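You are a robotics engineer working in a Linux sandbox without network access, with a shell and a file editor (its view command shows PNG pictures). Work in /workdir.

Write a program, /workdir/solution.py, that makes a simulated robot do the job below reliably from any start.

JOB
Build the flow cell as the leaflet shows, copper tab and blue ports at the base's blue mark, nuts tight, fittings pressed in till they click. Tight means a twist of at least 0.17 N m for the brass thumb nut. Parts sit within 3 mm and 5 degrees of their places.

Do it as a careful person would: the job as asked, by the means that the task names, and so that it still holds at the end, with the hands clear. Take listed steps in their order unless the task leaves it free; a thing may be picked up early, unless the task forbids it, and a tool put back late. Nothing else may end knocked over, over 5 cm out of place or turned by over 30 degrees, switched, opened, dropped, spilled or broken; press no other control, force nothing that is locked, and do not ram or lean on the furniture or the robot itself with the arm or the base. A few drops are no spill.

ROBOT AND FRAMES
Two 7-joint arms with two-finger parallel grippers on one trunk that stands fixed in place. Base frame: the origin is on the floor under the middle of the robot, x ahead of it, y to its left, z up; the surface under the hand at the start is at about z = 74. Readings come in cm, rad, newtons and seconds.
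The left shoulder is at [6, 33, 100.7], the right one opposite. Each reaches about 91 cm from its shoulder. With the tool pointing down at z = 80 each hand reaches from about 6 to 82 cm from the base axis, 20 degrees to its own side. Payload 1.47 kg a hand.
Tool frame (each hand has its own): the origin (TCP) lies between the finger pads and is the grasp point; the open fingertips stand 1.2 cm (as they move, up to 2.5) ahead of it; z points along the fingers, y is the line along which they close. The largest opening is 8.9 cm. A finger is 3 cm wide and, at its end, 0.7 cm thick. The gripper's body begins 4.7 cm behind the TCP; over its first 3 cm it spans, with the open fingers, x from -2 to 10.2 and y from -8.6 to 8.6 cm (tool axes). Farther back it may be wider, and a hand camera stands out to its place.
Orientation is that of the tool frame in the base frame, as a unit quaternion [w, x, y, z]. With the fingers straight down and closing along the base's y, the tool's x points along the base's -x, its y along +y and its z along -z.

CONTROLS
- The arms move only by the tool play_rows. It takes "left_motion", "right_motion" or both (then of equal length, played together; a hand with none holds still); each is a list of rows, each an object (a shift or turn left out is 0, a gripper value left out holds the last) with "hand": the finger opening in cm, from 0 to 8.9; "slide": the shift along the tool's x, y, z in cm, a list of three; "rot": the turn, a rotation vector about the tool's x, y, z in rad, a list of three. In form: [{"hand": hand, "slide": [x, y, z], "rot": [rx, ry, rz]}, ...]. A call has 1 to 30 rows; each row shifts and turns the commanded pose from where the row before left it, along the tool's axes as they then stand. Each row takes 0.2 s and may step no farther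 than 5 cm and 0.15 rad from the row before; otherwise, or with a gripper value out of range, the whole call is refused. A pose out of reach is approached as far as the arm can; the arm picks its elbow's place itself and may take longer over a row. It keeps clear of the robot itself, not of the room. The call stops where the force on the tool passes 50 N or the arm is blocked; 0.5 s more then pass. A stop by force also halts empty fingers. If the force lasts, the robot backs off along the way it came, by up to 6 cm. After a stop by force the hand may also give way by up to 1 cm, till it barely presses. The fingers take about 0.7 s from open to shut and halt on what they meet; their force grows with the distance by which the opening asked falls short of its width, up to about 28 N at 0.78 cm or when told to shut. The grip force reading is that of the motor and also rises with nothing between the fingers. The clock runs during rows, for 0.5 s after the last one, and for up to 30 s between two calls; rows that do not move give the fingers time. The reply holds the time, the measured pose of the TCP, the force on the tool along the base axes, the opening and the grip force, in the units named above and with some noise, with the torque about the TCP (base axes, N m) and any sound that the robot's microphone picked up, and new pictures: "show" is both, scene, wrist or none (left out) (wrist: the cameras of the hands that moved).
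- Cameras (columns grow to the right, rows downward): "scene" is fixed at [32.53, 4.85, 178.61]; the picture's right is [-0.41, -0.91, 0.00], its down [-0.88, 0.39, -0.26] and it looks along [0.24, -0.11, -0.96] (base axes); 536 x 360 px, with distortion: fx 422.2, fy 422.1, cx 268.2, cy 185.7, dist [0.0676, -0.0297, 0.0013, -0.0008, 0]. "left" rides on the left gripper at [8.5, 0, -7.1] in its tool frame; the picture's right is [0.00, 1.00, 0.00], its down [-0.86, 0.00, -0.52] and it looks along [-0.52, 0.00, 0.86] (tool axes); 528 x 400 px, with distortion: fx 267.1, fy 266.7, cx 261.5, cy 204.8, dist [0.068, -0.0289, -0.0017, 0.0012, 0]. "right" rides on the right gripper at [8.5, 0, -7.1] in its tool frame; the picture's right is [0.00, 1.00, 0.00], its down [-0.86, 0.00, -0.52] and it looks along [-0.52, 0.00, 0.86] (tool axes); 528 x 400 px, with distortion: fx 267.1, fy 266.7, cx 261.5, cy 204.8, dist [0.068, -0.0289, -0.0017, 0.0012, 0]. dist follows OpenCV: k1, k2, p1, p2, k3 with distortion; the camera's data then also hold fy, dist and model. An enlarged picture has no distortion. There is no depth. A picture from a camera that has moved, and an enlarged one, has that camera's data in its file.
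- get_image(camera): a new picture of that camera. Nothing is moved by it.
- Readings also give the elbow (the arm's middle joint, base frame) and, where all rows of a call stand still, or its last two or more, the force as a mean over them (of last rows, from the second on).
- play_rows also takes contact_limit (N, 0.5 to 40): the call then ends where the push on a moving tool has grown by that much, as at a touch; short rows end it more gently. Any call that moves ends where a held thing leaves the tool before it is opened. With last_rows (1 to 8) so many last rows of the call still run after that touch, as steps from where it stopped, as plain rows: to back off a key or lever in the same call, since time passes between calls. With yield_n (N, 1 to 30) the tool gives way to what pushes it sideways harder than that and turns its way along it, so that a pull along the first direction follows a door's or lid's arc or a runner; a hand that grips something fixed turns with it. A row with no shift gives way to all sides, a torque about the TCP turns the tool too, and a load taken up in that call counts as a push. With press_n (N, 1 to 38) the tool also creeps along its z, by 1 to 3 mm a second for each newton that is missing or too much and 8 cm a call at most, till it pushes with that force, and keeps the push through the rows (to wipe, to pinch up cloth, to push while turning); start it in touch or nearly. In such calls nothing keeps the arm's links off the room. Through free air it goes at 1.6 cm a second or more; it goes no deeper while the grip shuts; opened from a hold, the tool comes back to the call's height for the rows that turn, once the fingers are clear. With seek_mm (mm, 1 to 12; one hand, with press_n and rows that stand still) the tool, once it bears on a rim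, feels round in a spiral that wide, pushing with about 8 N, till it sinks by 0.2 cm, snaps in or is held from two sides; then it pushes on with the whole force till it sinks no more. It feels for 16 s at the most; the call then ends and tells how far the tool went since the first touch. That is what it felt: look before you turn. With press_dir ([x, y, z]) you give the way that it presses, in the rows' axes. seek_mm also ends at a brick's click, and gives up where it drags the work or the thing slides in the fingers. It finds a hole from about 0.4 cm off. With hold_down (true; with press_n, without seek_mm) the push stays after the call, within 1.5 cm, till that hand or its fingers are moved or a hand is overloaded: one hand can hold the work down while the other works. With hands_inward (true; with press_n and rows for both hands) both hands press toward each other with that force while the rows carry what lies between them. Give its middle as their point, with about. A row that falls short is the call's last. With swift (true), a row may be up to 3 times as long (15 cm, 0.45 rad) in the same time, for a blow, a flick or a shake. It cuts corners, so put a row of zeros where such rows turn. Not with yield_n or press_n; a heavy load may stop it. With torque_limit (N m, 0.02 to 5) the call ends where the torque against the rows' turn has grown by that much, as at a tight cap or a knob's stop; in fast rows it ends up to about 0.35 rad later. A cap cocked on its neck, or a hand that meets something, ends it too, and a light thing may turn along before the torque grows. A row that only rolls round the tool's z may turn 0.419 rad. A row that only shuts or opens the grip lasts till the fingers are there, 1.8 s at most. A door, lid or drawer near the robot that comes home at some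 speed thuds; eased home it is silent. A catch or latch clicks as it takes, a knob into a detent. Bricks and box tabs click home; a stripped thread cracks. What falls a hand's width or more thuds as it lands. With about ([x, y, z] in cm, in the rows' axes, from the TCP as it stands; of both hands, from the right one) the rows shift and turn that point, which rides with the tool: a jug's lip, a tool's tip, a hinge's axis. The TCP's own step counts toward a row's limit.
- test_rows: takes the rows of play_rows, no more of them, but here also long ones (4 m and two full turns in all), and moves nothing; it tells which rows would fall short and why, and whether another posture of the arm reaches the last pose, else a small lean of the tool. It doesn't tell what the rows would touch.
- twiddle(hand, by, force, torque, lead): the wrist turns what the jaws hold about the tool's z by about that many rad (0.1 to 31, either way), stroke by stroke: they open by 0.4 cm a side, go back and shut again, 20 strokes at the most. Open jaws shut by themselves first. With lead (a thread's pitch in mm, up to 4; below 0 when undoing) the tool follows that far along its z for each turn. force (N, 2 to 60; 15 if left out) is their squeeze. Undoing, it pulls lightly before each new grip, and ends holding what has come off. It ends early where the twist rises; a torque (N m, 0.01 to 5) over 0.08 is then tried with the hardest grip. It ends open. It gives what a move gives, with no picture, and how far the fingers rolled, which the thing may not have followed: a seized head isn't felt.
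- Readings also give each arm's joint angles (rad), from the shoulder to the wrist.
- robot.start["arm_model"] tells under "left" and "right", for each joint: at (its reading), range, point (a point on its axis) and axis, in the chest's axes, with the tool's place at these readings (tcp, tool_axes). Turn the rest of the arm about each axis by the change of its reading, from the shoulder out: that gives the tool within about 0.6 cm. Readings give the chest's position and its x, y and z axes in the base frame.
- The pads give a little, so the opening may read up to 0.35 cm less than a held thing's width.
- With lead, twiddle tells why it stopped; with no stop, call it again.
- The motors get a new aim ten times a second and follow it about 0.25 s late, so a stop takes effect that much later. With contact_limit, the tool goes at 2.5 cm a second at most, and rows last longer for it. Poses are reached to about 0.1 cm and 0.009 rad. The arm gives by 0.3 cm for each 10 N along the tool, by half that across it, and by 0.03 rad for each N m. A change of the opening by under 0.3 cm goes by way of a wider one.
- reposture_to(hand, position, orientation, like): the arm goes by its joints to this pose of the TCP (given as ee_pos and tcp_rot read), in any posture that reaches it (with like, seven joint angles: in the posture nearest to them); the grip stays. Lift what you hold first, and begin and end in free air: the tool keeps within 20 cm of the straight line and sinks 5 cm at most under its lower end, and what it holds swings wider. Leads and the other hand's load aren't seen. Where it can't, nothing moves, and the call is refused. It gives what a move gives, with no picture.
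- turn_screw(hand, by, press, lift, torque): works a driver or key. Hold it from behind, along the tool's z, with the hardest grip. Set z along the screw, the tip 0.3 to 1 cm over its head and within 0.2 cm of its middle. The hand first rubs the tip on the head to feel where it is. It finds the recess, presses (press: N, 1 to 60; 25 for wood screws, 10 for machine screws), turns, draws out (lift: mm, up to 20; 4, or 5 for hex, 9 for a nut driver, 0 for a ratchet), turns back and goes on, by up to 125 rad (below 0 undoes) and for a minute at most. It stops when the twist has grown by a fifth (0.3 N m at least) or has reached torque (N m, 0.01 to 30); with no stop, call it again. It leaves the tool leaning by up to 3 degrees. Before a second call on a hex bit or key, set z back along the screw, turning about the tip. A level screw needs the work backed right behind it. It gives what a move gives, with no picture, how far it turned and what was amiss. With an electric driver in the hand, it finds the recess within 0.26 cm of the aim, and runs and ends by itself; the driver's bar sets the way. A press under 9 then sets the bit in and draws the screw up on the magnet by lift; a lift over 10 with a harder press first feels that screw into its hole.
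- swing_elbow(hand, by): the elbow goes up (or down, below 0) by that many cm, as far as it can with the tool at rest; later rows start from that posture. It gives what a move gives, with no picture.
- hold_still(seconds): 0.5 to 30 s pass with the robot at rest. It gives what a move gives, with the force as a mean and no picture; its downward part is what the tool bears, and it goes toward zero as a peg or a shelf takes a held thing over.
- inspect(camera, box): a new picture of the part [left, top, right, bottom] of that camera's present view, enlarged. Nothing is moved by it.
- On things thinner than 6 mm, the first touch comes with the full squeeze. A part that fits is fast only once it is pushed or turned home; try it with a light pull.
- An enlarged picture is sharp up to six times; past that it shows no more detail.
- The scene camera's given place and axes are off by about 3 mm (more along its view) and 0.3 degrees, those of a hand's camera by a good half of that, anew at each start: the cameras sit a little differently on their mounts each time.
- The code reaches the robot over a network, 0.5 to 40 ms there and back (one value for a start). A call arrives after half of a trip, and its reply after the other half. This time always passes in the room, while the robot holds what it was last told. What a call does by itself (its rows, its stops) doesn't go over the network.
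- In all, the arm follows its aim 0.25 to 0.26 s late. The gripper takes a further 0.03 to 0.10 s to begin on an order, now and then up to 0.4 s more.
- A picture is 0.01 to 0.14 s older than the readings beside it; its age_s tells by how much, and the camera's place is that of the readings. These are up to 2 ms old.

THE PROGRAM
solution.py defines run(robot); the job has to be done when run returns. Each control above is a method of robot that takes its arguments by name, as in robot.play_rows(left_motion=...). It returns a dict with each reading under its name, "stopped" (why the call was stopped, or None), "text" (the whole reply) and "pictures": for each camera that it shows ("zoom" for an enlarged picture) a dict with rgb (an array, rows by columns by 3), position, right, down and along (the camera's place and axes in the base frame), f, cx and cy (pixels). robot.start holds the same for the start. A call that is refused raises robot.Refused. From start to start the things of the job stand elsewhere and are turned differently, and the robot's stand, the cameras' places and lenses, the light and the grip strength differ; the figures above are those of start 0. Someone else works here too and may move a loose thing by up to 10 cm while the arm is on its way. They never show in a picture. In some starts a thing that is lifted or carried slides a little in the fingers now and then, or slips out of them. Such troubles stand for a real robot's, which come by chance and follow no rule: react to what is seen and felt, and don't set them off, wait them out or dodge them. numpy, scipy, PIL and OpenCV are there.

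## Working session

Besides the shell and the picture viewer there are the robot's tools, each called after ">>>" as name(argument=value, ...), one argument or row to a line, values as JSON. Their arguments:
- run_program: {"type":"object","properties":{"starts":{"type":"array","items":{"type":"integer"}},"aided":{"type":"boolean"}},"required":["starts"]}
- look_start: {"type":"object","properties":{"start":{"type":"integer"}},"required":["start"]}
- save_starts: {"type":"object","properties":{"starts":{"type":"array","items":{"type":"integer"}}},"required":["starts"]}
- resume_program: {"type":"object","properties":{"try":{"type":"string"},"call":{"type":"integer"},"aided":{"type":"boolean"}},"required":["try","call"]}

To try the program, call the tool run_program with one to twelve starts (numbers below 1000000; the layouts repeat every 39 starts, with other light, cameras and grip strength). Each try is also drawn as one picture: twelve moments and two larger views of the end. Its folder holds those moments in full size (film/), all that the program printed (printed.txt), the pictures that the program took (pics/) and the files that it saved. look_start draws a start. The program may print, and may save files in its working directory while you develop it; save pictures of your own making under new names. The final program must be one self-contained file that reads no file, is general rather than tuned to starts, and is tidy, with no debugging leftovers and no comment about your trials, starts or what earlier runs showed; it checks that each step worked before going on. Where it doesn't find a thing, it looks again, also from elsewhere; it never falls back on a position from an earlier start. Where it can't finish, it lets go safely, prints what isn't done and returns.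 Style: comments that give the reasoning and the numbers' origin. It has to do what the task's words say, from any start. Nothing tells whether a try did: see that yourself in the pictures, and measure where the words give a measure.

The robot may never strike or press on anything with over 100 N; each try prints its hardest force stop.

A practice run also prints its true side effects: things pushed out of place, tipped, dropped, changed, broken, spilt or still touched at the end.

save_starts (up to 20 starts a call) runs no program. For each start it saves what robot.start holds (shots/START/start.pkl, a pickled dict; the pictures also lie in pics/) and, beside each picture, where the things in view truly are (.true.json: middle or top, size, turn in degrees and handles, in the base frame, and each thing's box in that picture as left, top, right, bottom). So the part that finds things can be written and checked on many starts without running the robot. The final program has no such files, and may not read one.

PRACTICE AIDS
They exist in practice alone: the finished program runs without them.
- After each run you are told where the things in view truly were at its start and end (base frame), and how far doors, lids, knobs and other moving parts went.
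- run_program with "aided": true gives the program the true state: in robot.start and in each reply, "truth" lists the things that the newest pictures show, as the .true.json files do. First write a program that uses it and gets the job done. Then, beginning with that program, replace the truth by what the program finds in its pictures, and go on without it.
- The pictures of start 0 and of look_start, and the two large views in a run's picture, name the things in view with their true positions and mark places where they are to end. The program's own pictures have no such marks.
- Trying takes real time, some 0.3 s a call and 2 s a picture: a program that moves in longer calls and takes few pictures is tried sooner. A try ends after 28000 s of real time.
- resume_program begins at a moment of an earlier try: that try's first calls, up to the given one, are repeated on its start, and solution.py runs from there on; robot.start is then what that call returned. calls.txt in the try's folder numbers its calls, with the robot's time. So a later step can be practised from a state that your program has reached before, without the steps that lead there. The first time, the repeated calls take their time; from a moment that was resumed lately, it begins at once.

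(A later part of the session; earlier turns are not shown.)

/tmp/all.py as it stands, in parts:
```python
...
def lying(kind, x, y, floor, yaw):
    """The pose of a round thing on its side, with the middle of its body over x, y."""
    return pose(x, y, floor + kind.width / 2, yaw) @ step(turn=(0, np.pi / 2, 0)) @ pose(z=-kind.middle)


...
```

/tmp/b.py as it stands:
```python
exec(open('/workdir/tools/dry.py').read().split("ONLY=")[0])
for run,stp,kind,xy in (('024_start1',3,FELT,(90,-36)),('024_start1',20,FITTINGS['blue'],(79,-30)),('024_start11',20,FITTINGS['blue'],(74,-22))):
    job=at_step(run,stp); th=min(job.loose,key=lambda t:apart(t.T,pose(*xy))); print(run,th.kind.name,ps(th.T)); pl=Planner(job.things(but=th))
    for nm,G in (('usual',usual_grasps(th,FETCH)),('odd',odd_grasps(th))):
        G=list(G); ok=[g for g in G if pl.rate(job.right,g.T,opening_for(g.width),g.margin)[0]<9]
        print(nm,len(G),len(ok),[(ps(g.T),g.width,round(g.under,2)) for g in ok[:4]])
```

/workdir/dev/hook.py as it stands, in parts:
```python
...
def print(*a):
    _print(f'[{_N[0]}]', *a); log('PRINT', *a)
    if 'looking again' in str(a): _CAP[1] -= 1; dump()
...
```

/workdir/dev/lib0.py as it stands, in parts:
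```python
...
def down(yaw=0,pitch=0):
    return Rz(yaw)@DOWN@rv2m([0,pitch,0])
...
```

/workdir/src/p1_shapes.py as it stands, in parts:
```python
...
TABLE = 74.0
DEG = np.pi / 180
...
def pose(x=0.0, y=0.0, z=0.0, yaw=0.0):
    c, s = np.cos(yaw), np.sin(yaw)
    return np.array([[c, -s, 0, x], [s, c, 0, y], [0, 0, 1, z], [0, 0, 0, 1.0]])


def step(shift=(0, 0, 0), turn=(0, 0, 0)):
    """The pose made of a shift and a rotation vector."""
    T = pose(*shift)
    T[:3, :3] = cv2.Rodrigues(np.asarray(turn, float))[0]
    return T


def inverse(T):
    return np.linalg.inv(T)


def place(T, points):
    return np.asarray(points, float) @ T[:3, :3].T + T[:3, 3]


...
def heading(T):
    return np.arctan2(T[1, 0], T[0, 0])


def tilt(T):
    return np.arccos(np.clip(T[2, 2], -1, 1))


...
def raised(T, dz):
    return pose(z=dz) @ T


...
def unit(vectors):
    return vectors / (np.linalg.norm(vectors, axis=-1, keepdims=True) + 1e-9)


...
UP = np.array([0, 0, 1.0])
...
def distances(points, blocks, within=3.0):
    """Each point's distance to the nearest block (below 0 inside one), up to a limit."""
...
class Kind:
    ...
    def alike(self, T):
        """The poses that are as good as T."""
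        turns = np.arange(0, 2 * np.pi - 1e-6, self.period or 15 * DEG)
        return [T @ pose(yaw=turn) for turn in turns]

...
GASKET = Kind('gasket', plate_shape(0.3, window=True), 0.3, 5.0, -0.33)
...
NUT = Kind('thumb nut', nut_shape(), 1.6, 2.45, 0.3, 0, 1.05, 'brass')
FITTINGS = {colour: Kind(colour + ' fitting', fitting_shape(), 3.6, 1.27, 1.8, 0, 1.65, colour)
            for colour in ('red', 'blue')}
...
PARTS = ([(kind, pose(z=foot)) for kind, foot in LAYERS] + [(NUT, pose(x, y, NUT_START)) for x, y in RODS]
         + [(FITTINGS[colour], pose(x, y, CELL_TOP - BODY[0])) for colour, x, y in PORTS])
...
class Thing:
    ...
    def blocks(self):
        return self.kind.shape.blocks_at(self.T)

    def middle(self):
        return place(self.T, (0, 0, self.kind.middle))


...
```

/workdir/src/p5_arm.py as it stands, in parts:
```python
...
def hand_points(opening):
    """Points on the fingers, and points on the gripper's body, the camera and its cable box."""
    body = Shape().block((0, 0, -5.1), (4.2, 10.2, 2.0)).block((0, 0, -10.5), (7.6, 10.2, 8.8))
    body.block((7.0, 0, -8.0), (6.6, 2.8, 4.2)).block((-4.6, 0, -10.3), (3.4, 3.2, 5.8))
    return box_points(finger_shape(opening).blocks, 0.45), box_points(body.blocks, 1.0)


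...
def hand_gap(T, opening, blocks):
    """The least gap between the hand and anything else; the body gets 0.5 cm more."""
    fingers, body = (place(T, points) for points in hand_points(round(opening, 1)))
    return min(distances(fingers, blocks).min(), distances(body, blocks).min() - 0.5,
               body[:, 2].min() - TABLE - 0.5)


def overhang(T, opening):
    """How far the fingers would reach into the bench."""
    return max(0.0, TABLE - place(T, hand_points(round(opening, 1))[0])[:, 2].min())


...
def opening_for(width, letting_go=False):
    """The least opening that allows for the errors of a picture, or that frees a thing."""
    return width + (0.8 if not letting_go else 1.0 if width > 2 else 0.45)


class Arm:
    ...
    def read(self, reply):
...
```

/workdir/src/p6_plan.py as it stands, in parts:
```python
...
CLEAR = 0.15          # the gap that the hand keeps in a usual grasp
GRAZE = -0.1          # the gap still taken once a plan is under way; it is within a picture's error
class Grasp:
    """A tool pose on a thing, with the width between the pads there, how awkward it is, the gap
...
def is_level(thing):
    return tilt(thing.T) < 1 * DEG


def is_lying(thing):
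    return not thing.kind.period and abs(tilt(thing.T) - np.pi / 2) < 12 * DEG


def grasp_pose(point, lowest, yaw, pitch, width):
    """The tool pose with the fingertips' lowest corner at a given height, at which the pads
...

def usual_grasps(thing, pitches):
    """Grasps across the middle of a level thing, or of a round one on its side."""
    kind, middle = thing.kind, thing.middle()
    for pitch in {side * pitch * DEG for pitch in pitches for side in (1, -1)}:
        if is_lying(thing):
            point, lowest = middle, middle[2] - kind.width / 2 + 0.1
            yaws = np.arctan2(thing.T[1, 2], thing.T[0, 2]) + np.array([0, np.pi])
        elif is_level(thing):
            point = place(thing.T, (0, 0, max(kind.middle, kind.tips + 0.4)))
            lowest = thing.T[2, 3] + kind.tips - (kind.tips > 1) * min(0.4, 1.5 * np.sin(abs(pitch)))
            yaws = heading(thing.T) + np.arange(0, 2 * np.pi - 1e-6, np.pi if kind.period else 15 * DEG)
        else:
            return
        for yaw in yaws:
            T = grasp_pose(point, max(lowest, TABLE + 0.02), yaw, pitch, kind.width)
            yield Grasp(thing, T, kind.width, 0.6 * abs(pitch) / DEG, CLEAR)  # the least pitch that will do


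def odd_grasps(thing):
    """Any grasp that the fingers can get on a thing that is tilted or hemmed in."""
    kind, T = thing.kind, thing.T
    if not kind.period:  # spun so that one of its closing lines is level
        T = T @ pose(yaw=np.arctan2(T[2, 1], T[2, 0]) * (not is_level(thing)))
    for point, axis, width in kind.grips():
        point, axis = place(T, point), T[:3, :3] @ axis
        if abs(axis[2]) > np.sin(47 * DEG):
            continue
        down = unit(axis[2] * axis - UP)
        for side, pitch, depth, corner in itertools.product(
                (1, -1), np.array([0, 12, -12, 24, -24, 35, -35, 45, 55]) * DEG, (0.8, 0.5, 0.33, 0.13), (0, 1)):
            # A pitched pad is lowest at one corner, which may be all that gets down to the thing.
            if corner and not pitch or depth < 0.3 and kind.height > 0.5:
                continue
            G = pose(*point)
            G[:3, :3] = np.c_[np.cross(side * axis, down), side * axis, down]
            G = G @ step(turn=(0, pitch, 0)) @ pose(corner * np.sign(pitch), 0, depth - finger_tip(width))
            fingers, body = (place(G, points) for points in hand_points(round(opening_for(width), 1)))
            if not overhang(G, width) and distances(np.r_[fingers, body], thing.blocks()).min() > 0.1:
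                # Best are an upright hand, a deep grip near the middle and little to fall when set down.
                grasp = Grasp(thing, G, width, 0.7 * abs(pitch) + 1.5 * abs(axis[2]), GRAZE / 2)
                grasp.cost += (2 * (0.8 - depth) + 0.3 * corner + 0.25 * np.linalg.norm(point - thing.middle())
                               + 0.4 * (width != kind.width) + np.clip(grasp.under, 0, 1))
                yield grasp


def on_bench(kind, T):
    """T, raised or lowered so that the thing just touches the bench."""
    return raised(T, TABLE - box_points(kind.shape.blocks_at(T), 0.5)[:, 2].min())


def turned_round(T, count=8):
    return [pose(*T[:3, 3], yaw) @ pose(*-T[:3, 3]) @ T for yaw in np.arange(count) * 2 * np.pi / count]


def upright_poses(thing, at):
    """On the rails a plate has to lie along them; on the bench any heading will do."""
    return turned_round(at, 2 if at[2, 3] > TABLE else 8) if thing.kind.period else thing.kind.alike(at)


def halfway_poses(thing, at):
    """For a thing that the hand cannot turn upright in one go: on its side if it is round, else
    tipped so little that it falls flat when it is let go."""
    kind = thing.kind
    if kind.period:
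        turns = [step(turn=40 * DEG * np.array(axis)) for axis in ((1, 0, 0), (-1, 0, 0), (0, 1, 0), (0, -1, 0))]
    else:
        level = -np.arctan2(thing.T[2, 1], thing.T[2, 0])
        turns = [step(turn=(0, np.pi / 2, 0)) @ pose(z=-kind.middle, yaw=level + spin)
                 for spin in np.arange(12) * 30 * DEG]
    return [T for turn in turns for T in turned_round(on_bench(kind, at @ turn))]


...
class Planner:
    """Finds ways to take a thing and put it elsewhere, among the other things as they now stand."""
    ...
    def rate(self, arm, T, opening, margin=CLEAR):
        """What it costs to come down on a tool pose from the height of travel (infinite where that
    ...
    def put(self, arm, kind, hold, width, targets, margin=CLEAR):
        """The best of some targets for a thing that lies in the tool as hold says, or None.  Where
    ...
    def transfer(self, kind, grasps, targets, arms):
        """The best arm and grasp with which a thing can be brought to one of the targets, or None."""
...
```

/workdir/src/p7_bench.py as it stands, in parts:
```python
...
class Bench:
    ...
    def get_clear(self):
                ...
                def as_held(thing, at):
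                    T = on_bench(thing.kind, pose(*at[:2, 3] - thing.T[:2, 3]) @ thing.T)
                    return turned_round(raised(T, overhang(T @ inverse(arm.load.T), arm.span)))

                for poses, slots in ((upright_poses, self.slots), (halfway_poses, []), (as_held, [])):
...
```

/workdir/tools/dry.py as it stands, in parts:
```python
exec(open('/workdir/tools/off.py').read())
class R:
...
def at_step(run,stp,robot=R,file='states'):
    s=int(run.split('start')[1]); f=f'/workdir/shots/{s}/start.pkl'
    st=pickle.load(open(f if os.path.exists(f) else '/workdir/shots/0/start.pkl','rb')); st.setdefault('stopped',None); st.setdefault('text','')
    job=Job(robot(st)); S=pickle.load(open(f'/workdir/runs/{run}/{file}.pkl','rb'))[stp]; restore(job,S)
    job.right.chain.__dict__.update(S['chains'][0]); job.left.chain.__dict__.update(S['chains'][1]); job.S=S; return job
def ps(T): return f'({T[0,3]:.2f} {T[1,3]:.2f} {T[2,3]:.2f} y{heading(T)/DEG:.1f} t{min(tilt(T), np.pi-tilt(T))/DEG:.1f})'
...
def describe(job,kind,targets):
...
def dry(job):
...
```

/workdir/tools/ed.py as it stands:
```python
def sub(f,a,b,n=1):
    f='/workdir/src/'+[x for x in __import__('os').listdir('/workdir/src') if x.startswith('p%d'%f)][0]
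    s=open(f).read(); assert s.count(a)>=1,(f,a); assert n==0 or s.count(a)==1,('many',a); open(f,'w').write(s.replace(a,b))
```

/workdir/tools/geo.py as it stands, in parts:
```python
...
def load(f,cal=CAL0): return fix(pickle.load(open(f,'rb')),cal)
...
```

```bash
cd /workdir; python3 - <<'E'
s=open('/workdir/src/p6_plan.py').read()
a=s.index("        down = unit(axis[2] * axis - UP)"); b=s.index("def on_bench")
s=s[:a]+'''        frame, up = pose(*point), unit(UP - axis[2] * axis)
        frame[:3, :3] = np.c_[np.cross(axis, up), axis, up]
        # The pads have to pass the middle of a round thing, or it squirts out.
        for yaw, pitch, depth in itertools.product((0, np.pi), np.array([0, 12, -12, 24, -24, 35, -35, 45, 55]) * DEG,
                                                   (0.8, 0.5, 0.33, 0.13)[:4 if kind.period else 3]):
            G = frame @ grasp_pose((0, 0, 0), -depth, yaw, pitch, width)
            hand = place(G, np.concatenate(hand_points(round(opening_for(width), 1))))
            if not overhang(G, width) and distances(hand, thing.blocks()).min() > 0.1:
                # Best are an upright hand, a deep grip near the middle and little to fall when set down.
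                grasp = Grasp(thing, G, width, 0.7 * abs(pitch) + 1.5 * abs(axis[2]), GRAZE / 2)
                grasp.cost += (2 * (0.8 - depth) + 0.25 * np.linalg.norm(point - thing.middle())
                               + 0.4 * (width != kind.width) + np.clip(grasp.under, 0, 1))
                yield grasp


'''+s[b:]
open('/workdir/src/p6_plan.py','w').write(s)
E
cat >> /tmp/b.py <<'E'
kind=FITTINGS['blue']; pl=Planner([]); th=Thing(kind,lying(kind,60,-25,TABLE,np.pi))
for g in usual_grasps(th,[55]): 
    T=pose(60,-25,TABLE)@inverse(g.hold); print(ps(g.T),g.under,ps(T),overhang(T,g.width),hand_gap(T,1.7,[]),pl.rate(job.right,g.T,2.1)[0],pl.put(job.right,kind,g.hold,g.width,kind.alike(pose(60,-25,TABLE))) is not None)
H=halfway_poses(th,pose(60,-25,TABLE)); print([ps(T) for T in H[:8]])
for T in H[:8]: print(pl.transfer(kind,usual_grasps(Thing(kind,T),[55]),kind.alike(pose(60,-25,TABLE)),[job.right]))
E
python3 /tmp/b.py
```

```text
024_start1 felt pad (90.41 -35.71 74.00 y99.8 t0.0)
usual 26 0 []
odd 300 13 [('(90.59 -35.68 76.91 y9.8 t45.0)', np.float64(4.0), np.float64(-0.17)), ('(90.59 -35.68 77.11 y9.8 t45.0)', np.float64(4.0), np.float64(-0.37)), ('(89.80 -35.81 76.91 y9.8 t45.0)', np.float64(4.0), np.float64(-0.17)), ('(89.80 -35.81 77.11 y9.8 t45.0)', np.float64(4.0), np.float64(-0.37))]
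024_start1 blue fitting (79.27 -29.64 74.64 y20.0 t90.0)
usual 26 7 [('(80.74 -29.15 76.92 y-161.4 t16.0)', 1.27, np.float64(1.0)), ('(80.74 -29.15 76.92 y18.6 t16.0)', 1.27, np.float64(1.0)), ('(80.71 -29.16 76.99 y18.6 t24.0)', 1.27, np.float64(1.88)), ('(80.71 -29.16 76.99 y-161.4 t24.0)', 1.27, np.float64(1.88))]
odd 144 46 [('(80.67 -29.17 76.89 y-161.4 t12.0)', 1.27, np.float64(0.75)), ('(81.03 -29.05 77.06 y-161.4 t12.0)', 1.27, np.float64(0.37)), ('(80.74 -29.15 77.03 y-161.4 t24.0)', 1.27, np.float64(1.85)), ('(80.89 -29.10 77.20 y-161.4 t24.0)', 1.27, np.float64(1.7))]
024_start11 blue fitting (73.82 -21.91 74.64 y0.0 t90.0)
usual 26 3 [('(75.36 -22.00 76.92 y176.4 t16.0)', 1.27, np.float64(1.0)), ('(75.36 -22.00 76.92 y-3.6 t16.0)', 1.27, np.float64(1.0)), ('(75.17 -21.99 76.78 y176.4 t8.0)', 1.27, np.float64(0.61))]
odd 144 37 [('(75.29 -22.00 76.89 y176.4 t12.0)', 1.27, np.float64(0.75)), ('(75.67 -22.02 77.06 y176.4 t12.0)', 1.27, np.float64(0.37)), ('(75.37 -22.00 77.03 y176.4 t24.0)', 1.27, np.float64(1.85)), ('(75.52 -22.01 77.20 y176.4 t24.0)', 1.27, np.float64(1.7))]
(60.99 -25.00 76.76 y-180.0 t55.0) 5.314528788925277 (57.87 -25.00 74.66 y180.0 t35.0) 5.314528788925273 -14.269129915940681 inf False
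(59.01 -25.00 76.76 y-0.0 t55.0) 0.26545338293464305 (57.87 -25.00 76.64 y-180.0 t35.0) 0.2654533829346519 1.0679511492036795 0.09022769560230474 False
(59.01 -25.00 76.76 y180.0 t55.0) 0.2654533829346355 (57.87 -25.00 76.64 y-0.0 t35.0) 0.2654533829346377 2.5 inf False
(60.99 -25.00 76.76 y-0.0 t55.0) 5.314528788925278 (57.87 -25.00 74.66 y0.0 t35.0) 5.314528788925273 -14.227747300354352 inf False
['(58.35 -25.00 74.63 y-116.6 t90.0)', '(58.35 -25.00 74.63 y-71.6 t90.0)', '(58.35 -25.00 74.63 y-26.6 t90.0)', '(58.35 -25.00 74.63 y18.4 t90.0)', '(58.35 -25.00 74.63 y63.4 t90.0)', '(58.35 -25.00 74.63 y108.4 t90.0)', '(58.35 -25.00 74.63 y153.4 t90.0)', '(58.35 -25.00 74.63 y-161.6 t90.0)']
None
None
None
None
None
None
None
None
```

```bash
cd /workdir; python3 - <<'E'
import sys; sys.path.insert(0,'/workdir/tools')
from ed import sub
s=open('/workdir/src/p6_plan.py').read()
a=s.index("def usual_grasps"); b=s.index("def odd_grasps")
s=s[:a]+'''def usual_grasps(thing, pitches):
    """Grasps across the middle of a level thing, or of a round one on its side.  The least pitch
    that will do is the best."""
    kind, T = thing.kind, thing.T
    for pitch in {side * pitch * DEG for pitch in pitches for side in (1, -1)}:
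        if is_lying(thing):  # also off its middle, for the fingers to pass something or the bench
            points, lowest = kind.middle + np.array([0, 0.3, 0.85, -0.8]), thing.middle()[2] - kind.width / 2 + 0.1
            yaws = np.arctan2(T[1, 2], T[0, 2]) + np.array([0, np.pi])
        elif is_level(thing):
            points = [max(kind.middle, kind.tips + 0.4)]
            lowest = T[2, 3] + kind.tips - (kind.tips > 1) * min(0.4, 1.5 * np.sin(abs(pitch)))
            yaws = heading(T) + np.arange(0, 2 * np.pi - 1e-6, np.pi if kind.period else 15 * DEG)
        else:
            return
        for z, yaw in itertools.product(points, yaws):
            G = grasp_pose(place(T, UP * z), max(lowest, TABLE + 0.02), yaw, pitch, kind.width)
            yield Grasp(thing, G, kind.width, 0.6 * abs(pitch) / DEG + 2 * abs(z - points[0]), CLEAR)


'''+s[b:]
open('/workdir/src/p6_plan.py','w').write(s)
sub(6,'''def turned_round(T, count=8):
    return [pose(*T[:3, 3], yaw) @ pose(*-T[:3, 3]) @ T for yaw in np.arange(count) * 2 * np.pi / count]
''','''def turned_round(at, attitude=np.eye(4), count=8):
    return [at @ pose(yaw=yaw) @ attitude for yaw in np.arange(count) * 2 * np.pi / count]
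''')
sub(6,"turned_round(at, 2 if at[2, 3] > TABLE else 8)","turned_round(at, count=2 if at[2, 3] > TABLE else 8)")
sub(6,"for T in turned_round(on_bench(kind, at @ turn))]","for T in turned_round(on_bench(kind, at @ turn) @ inverse(turn), turn)]")
sub(7,'''                    T = on_bench(thing.kind, pose(*at[:2, 3] - thing.T[:2, 3]) @ thing.T)
                    return turned_round(raised(T, overhang(T @ inverse(arm.load.T), arm.span)))
''','''                    T = on_bench(thing.kind, pose(*at[:2, 3] - thing.T[:2, 3]) @ thing.T)
                    return turned_round(at, inverse(at) @ raised(T, overhang(T @ inverse(arm.load.T), arm.span)))
''')
E
(python3 tools/dry.py 024_start1 024_start9 > /tmp/d1.txt 2>&1 &  python3 tools/dry.py 024_start11 024_start12 > /tmp/d2.txt 2>&1; wait); cat /tmp/d1.txt /tmp/d2.txt
cat > /tmp/b.py <<'E'
exec(open('/workdir/tools/dry.py').read().split("ONLY=")[0]); exec('ONLY=None\ndef describe'+open('/workdir/tools/dry.py').read().split("def describe")[1].split("if __name__")[0])
def case(stp,kind,T,run='024_start8',label=''):
    job=at_step(run,stp); idx=len(job.built); th=[t for t in job.loose if t.kind is kind][0]; job.loose=[t for t in job.loose if t.kind is not kind]+[th]
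    th.T=T(job); th.fallen=True; t=time.time(); print(label,kind.name,describe(job,kind,kind.alike(job.base@PARTS[idx][1])),'%.0fs'%(time.time()-t),flush=True)
rx=lambda a: step(turn=(a*DEG,0,0)); ry=lambda a: step(turn=(0,a*DEG,0))
case(5,GASKET,lambda j:pose(66,-8.65,79.3,1*DEG)@rx(-52),'024_start6','on pins')
case(9,GASKET,lambda j:pose(65.87,-4.94,75.32,1*DEG)@rx(-31),'024_start6','leaning')
case(9,GASKET,lambda j:on_bench(GASKET,j.base@pose(0,-5.0)@rx(80)),label='steep')
case(9,GASKET,lambda j:on_bench(GASKET,j.base@pose(0,-7.0,0,np.pi/2)@ry(-65)),label='steep end')
case(9,GASKET,lambda j:j.base@pose(0.5,1,6.62,0.3),label='on pin tops')
case(12,NUT,lambda j:on_bench(NUT,pose(50,-20,75)@rx(180)),label='inverted')
case(12,NUT,lambda j:on_bench(NUT,pose(50,-20,75)@rx(49)),label='49')
case(12,NUT,lambda j:on_bench(NUT,pose(50,-20,75)@rx(90)),label='side')
case(12,NUT,lambda j:raised(on_bench(NUT,j.base@pose(2,0.5)@rx(180)),7.03),label='inv on lid')
case(20,FITTINGS['blue'],lambda j:raised(on_bench(FITTINGS['blue'],j.base@pose(-3.4,1.5)@rx(90)),7.03),label='on lid')
case(20,FITTINGS['blue'],lambda j:raised(on_bench(FITTINGS['blue'],j.base@pose(-1,-3.5)@ry(90)),1.6),label='on ledge')
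case(20,FITTINGS['blue'],lambda j:on_bench(FITTINGS['blue'],j.base@pose(-1,-5.0)@ry(90)),label='beside base')
case(20,FITTINGS['blue'],lambda j:on_bench(FITTINGS['blue'],j.base@pose(-1,-6.0)@ry(90)),label='beside base 1cm')
E
python3 /tmp/b.py
```

```text
024_start1 85s  3felt: R35odd4.0>bench | 7gask: L0>rail | 8flow: p8 | 9gask: L8>rail | 10tita: L0>rail | 16red : p4 | 17red : R16>bench | 18blue: p4 | 19blue: R16>half R55>bench
024_start9 65s  1copp: p8 | 6memb: L0>rail | 7gask: L0>rail | 8flow: L8>rail | 9gask: L0>rail | 10tita: L12odd7.4>rail | 17red : p4 | 19blue: R32>bench
024_start11 70s  nudge 1.7/0>69.5 | 6memb: p4 | 7gask: L0>rail | 8flow: L0>rail | 9gask: L0>rail | 10tita: L0>rail | 14thum: p8 | 16red : p4 | 17red : R32>bench | 19blue: R8>half L32>bench
024_start12 110s  8flow: p4 | 9gask: p8 | 10tita: L0>rail | 15thum: R16>bench | 16red : R16>bench | 17red : R32>bench | 18blue: p8 | 19blue: R32>half R55>bench
on pins gasket  L35odd7.4>rail 13s
leaning gasket  R12odd7.4>rail 7s
steep gasket  R55odd7.4>rail 9s
steep end gasket  R55odd5.0>rail 15s
on pin tops gasket  0s
inverted thumb nut  FAIL[[50.0, -20.0]] 64s
49 thumb nut  R12odd2.5>bench 5s
side thumb nut  R32>bench 5s
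inv on lid thumb nut  FAIL[[65.0, -11.0]] 98s
on lid blue fitting  FAIL[[70.0, -9.0]] 74s
on ledge blue fitting  FAIL[[65.0, -6.0]] 76s
Still running in the background as job /tmp/bash_jobs.1000/046de41e1e1f (pid 7010).
```

```bash
cd /workdir; kill -- -$(cat /tmp/bash_jobs.1000/046de41e1e1f/pid); python3 - <<'E'
import sys; sys.path.insert(0,'/workdir/tools')
from ed import sub
sub(6,"0.6 * abs(pitch) / DEG + 2 * abs(z - points[0])","1.2 * np.sqrt(abs(pitch) / DEG) + 2 * abs(z - points[0])")
sub(6,"GRAZE = -0.1 ","FLATTEST = np.cos(57 * DEG)  # pitched farther, the gripper's body lies on the bench\nGRAZE = -0.1 ")
sub(6,"if T[2, 2] < -0.5 else -np.inf","if -T[2, 2] > FLATTEST else -np.inf")
sub(6,'''            fall = 0.15 if kind in FITTINGS.values() and tilt(target) < 0.1 else 0.5 if kind is NUT else 1.0
            if T[2, 2] > -0.5 or overhang(T, width) > fall:''','''            fall = 0.15 if kind in FITTINGS.values() and tilt(target) < 0.1 else 1.0
            if -T[2, 2] < FLATTEST or overhang(T, width) > fall:''')
sub(6,"any((target[2] @ inverse(grasp.hold))[2] < -0.5 for target in targets)","any(-target[2, :3] @ grasp.hold[2, :3] > FLATTEST for target in targets)")
sub(6,'''        for yaw, pitch, depth in itertools.product((0, np.pi), np.array([0, 12, -12, 24, -24, 35, -35, 45, 55]) * DEG,
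                                                   (0.8, 0.5, 0.33, 0.13)[:4 if kind.period else 3]):
            G = frame @ grasp_pose((0, 0, 0), -depth, yaw, pitch, width)
''','''        for yaw, (pitch, aside), depth in itertools.product((0, np.pi), stances, depths):
            G = frame @ grasp_pose((0, 0, 0), -depth, yaw, pitch * DEG, width) @ pose(aside)
''')
sub(6,'''        # The pads have to pass the middle of a round thing, or it squirts out.
''','')
sub(6,'''    if not kind.period:  # spun so that one of its closing lines is level
        T = T @ pose(yaw=np.arctan2(T[2, 1], T[2, 0]) * (not is_level(thing)))
''','''    stances, depths = [(pitch, 0) for pitch in (0, 12, -12, 24, -24, 35, -35, 45, 55)], [0.8, 0.5, 0.33]
    if kind.period:
        depths.append(0.13)  # a round thing would squirt out of so shallow a grip
    else:
        stances += [(pitch, aside) for pitch in (0, 12) for aside in (-1.0, 1.0)]  # by the edge of the pads
        T = T @ pose(yaw=np.arctan2(T[2, 1], T[2, 0]))  # so that one of its closing lines is level
''')
sub(6,"Grasp(thing, G, width, 0.7 * abs(pitch) + 1.5 * abs(axis[2]), GRAZE / 2)","Grasp(thing, G, width, 0.012 * abs(pitch) + 1.5 * abs(axis[2]) + abs(aside), GRAZE / 2)")
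E
sed -i '/on pins\|leaning\|steep\|pin tops/d' /tmp/b.py; python3 - <<'E'
s=open('/tmp/b.py').read().split('\n'); c=[l for l in s if l.startswith('case(')]; h=[l for l in s if not l.startswith('case(')]
open('/tmp/b1.py','w').write('\n'.join(h+c[0::2])); open('/tmp/b2.py','w').write('\n'.join(h+c[1::2]))
E
(timeout 500 python3 /tmp/b1.py > /tmp/d1.txt 2>&1 & timeout 500 python3 /tmp/b2.py > /tmp/d2.txt 2>&1; wait); cat /tmp/d1.txt /tmp/d2.txt
```

```text
inverted thumb nut  R35odd2.5>half R55>bench 16s
side thumb nut  R55>bench 4s
on lid blue fitting  FAIL[[70.0, -9.0]] 82s
beside base blue fitting  FAIL[[64.0, -5.0]] 61s
49 thumb nut  R12odd2.5>bench 6s
inv on lid thumb nut  R35odd2.5>half R55>bench 89s
on ledge blue fitting  FAIL[[65.0, -6.0]] 86s
beside base 1cm blue fitting  R45odd3.6>half R55>bench 58s
```

```bash
cd /workdir; wc -l src/*.py dev/*.py tools/*; cat tools/mk.sh; cat dev/hook.py
```

```text
   383 src/p1_shapes.py
   234 src/p2_vision.py
   245 src/p3_finding.py
   197 src/p4_strays.py
   277 src/p5_arm.py
   228 src/p6_plan.py
   354 src/p7_bench.py
   266 src/p8_job.py
    17 dev/e1.py
    19 dev/e10.py
    35 dev/e2.py
    37 dev/e3.py
    29 dev/e4.py
    16 dev/e5.py
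    17 dev/e6.py
    39 dev/e7.py
    45 dev/e8.py
    16 dev/e9.py
   109 dev/hook.py
   126 dev/lib0.py
    74 tools/dry.py
     3 tools/ed.py
    28 tools/geo.py
     5 tools/ls.sh
    11 tools/mk.sh
    57 tools/mock.py
     1 tools/mockall.sh
    32 tools/off.py
     8 tools/pic.py
     4 tools/pk.py
    13 tools/sheet.py
    13 tools/smoke.py
  2938 total
#!/bin/bash
# mk.sh final | mk.sh "<python expr of i,name>" [states.pkl step]
cd /workdir
cat src/p*.py > solution.py
if [ "$1" != final ]; then
  cat dev/hook.py >> solution.py
  echo "WANT = lambda i, name: ${1:-True}" >> solution.py
  if [ -n "$2" ]; then echo "RESUME = ('$2', $3)" >> solution.py; else echo "RESUME = None" >> solution.py; fi
  [ -f dev/extra.py ] && cat dev/extra.py >> solution.py
fi
python3 -m py_compile solution.py && wc -l solution.py


# ======================= development only =======================
import pickle, time, traceback
np.set_printoptions(precision=2, suppress=True, linewidth=200)
_LOG = open('log.txt', 'w', buffering=1); _N = [0]; _PICS = []; _J = []; _T = [0.0]; _TRUTH = [None]; _CAP = [2700, 9]
_print = print
def log(*a): _print(f'[{_N[0]} {_T[0]:.0f}s]', *a, file=_LOG)
def ps(T): return f'({T[0,3]:.2f} {T[1,3]:.2f} {T[2,3]:.2f} y{heading(T)/DEG:.1f} t{min(tilt(T), np.pi-tilt(T))/DEG:.1f})'
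class Spy:
    def __init__(s, robot): s.r = robot; s.start = robot.start; s.Refused = robot.Refused
    def __getattr__(s, name):
        def f(**k):
            if _T[0] > _CAP[0] or _CAP[1] < 0: raise RuntimeError('dev cap')
            try: r = getattr(s.r, name)(**k)
            except s.r.Refused as e: log('   REFUSED', name, str(e)[:80], np.round(k.get('position', 0), 1), np.round(k.get('like', 0), 2), getattr(_J[0], k.get('hand', 'right')).angles); raise
            _N[0] += 1; _T[0] = r.get('t', _T[0])
            if r.get('truth'): _TRUTH[0] = r['truth']
            extra = [l[:150] for l in r['text'].split('\n') if not l.startswith(('t:', 'left_', 'right_', 'chest')) and 'allow a turn' not in l]
            h = k.get('hand') or k.get('camera') or ('left' if 'left_motion' in k else 'right')
            if name == 'inspect':
                p = dict(r['pictures']['zoom']); a = getattr(_J[0], h); p['rgb'] = cv2.imencode('.png', p['rgb'])[1]
                _PICS.append(dict(p, n=_N[0], T=a.T, width=a.opening, mount=a.mount, truth=r.get('truth'), hand=h))
            else:
                o = {a: b for a, b in k.items() if a in ('contact_limit', 'press_n', 'seek_mm')}
                log('   ', name[:4], h[0], len(k.get(h + '_motion', [])), o or '', r[h + '_ee_pos'], 'w', r[h + '_width'], 'F', r[h + '_wrist_force'], 'q3 %.1f q7 %.1f' % tuple(np.array(r[h + '_joint angles'])[[2, 6]]), *extra)
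            return r
        return f
def wrapm(cls, name, after):
    old = getattr(cls, name)
    def new(self, *a, **k):
        t = time.process_time()
        try: r = old(self, *a, **k)
        except Trouble as e: raise
        after(self, r, time.process_time() - t, *a, **k); return r
    setattr(cls, name, new)
def true_of(kind, T):
    key = {'gasket': 'gasket', 'flow frame': 'frame', 'thumb nut': 'nut', 'felt pad': 'felt', 'copper cathode': 'copper', 'titanium anode': 'anode'}.get(kind.name, kind.name)
    c = place(T, (0, 0, kind.height / 2)); L = [t for t in _TRUTH[0] or [] if all(w in t['name'] for w in key.split())]
    t = min(L, key=lambda t: np.linalg.norm(c - t['centre']), default=None)
    return t and f"truth d {np.array(t['centre']) - c} yaw {t.get('yaw')} tilt {t.get('tilt')}"
wrapm(Job, 'measure', lambda s, r, dt, f, t, sp, axes=None: log('  measure', t.kind.name, ps(r.T), 'd', difference(t.T, r.T) * [1, 1, 1, 57, 57, 57], 'score %.2f' % r.score))
wrapm(Job, 'choose', lambda s, r, dt, k, tg: log('CHOOSE', k.name, ps(r[0].T), 'fallen' * r[0].fallen, r[1].name, ps(r[2].T), 'w%.1f' % r[2].width, 'odd' * (r[2].margin < 0), 'via ' + ps(r[3][0]) if r[3] else 'direct', 'cpu %.1f' % dt))
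wrapm(Job, 'lower', lambda s, r, dt, put, e: log('  LOWER short %.2f' % r, 'off', difference(put, s.right.T)[:2]))
wrapm(Job, 'study_base', lambda s, r, dt, v: log('BASE', ps(s.base), 'mount', difference(np.eye(4), s.right.mount) * [1, 1, 1, 1e3, 1e3, 1e3]))
wrapm(Job, 'find_parts', lambda s, r, dt, v: log('SURVEY cpu %.0f' % dt, *['\n      %s %s %.2f' % (t.kind.name, ps(t.T), t.score) for t in [*s.room.values(), *r]]))
wrapm(Job, 'settle', lambda s, r, dt, put: log('  SETTLE short %.2f' % r, 'off', difference(put, s.right.T)[:2]))
wrapm(Job, 'set_down', lambda s, r, dt, *a, **k: log('  SETDOWN', ps(r.T), 'fallen' * r.fallen))
_CASES = []
def _stray(s, r, dt, kind, point, reach, guesses=()):
    log('STRAY', kind.name, point, reach, len(s.views), 'cpu %.0f' % dt, r and (ps(r.T) + ' T%.0f' % (tilt(r.T) / DEG), '%.2f' % r.score, true_of(kind, r.T)))
    _CASES.append(dict(n=_N[0], kind=kind.name, point=point, reach=reach, guesses=list(guesses), views=[v.n for v in s.views], known=[(t.kind.name, t.T.copy(), t.score) for t in s.known], grey=s.grey, found=r and r.T.copy()))
    pickle.dump(_CASES, open('cases.pkl', 'wb'))
wrapm(StrayFinder, 'stray', _stray)
wrapm(Arm, 'picture', lambda s, r, dt, box: setattr(r, 'n', _N[0]))
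def print(*a):
    _print(f'[{_N[0]}]', *a); log('PRINT', *a)
    if 'looking again' in str(a): _CAP[1] -= 1; dump()
def dump():
    pickle.dump(_PICS, open('pics.pkl', 'wb'))
def state(job):
    f = lambda L: [(t.kind.name, t.T.copy(), t.score, t.fallen) for t in L]
    return dict(n=_N[0], room=f(job.room.values()), slots=f(job.slots), loose=f(job.loose), built=f(job.built.values()), keys=list(job.built), turned=dict(job.turned), tight=job.tight, base=job.base, grey=job.grey, mount=job.right.mount, chains=(job.right.chain.__dict__, job.left.chain.__dict__))
def restore(job, st):
    K = {k.name: k for k in (BASE, END_PLATE, HOLDER, LEAFLET, NUT, FELT, WALL, SLOT, APPARATUS, *PLATES, *FITTINGS.values())}
    def f(L):
        out = [Thing(K[x[0]], x[1], x[2]) for x in L]
        for t, x in zip(out, L): t.fallen = len(x) > 3 and x[3]
        return out
    job.room = {t.kind: t for t in f(st['room'])}; job.slots = f(st['slots']); job.loose = f(st['loose']); job.built = dict(zip(st.get('keys', range(30)), f(st['built'])))
    job.base, job.grey, job.right.mount, job.surveys = st['base'], st['grey'], st['mount'], 1
    job.turned = st.get('turned', {i: 38.0 for i in job.built}); job.tight = st.get('tight', len(job.built) > 15)
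_to_do = Job.to_do; _STATES = {}; _CHOICES = {}
def number(name):
    if name.startswith('part'): i = int(name.split()[1]); return i + (i > 15)
    return {'b': 0, 't': 16, 'p': 21}[name[0]]
def to_do(job):
    for name, action in _to_do(job):
        i = number(name)
        if not WANT(i, name): continue
        def act(i=i, name=name, action=action):
            _STATES.setdefault(i, state(job)); pickle.dump(_STATES, open('states.pkl', 'wb')); log('STEP', i, name); action()
        yield name, act
Job.to_do = to_do
_choose = Job.choose
def choose(job, kind, targets):
    _CHOICES[_N[0]] = dict(state(job), kind=kind.name, targets=targets); pickle.dump(_CHOICES, open('choices.pkl', 'wb'))
    return _choose(job, kind, targets)
Job.choose = choose
_work = Job.work
def work(job):
    _J[:] = [job]
    if RESUME:
        st = pickle.load(open(RESUME[0], 'rb'))[RESUME[1]]; restore(job, st); _N[0] = st['n']
        survey = job.survey
        def first(): job.survey = survey
        job.survey = first
    _work(job)
Job.work = work
_run = run
def run(robot):
    spy = Spy(robot)
    if RESUME:
        chains = list(pickle.load(open(RESUME[0], 'rb'))[RESUME[1]]['chains'])
        Chain.__init__ = lambda s, start, name: s.__dict__.update(chains[name == 'left'])
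    t = time.time()
    try: _run(spy)
    except Exception: _print(traceback.format_exc()[-250:]); log(traceback.format_exc())
    dump(); print('sim %.0f s, real %.0f s, cpu %.0f s' % (_T[0], time.time() - t, time.process_time()))
```

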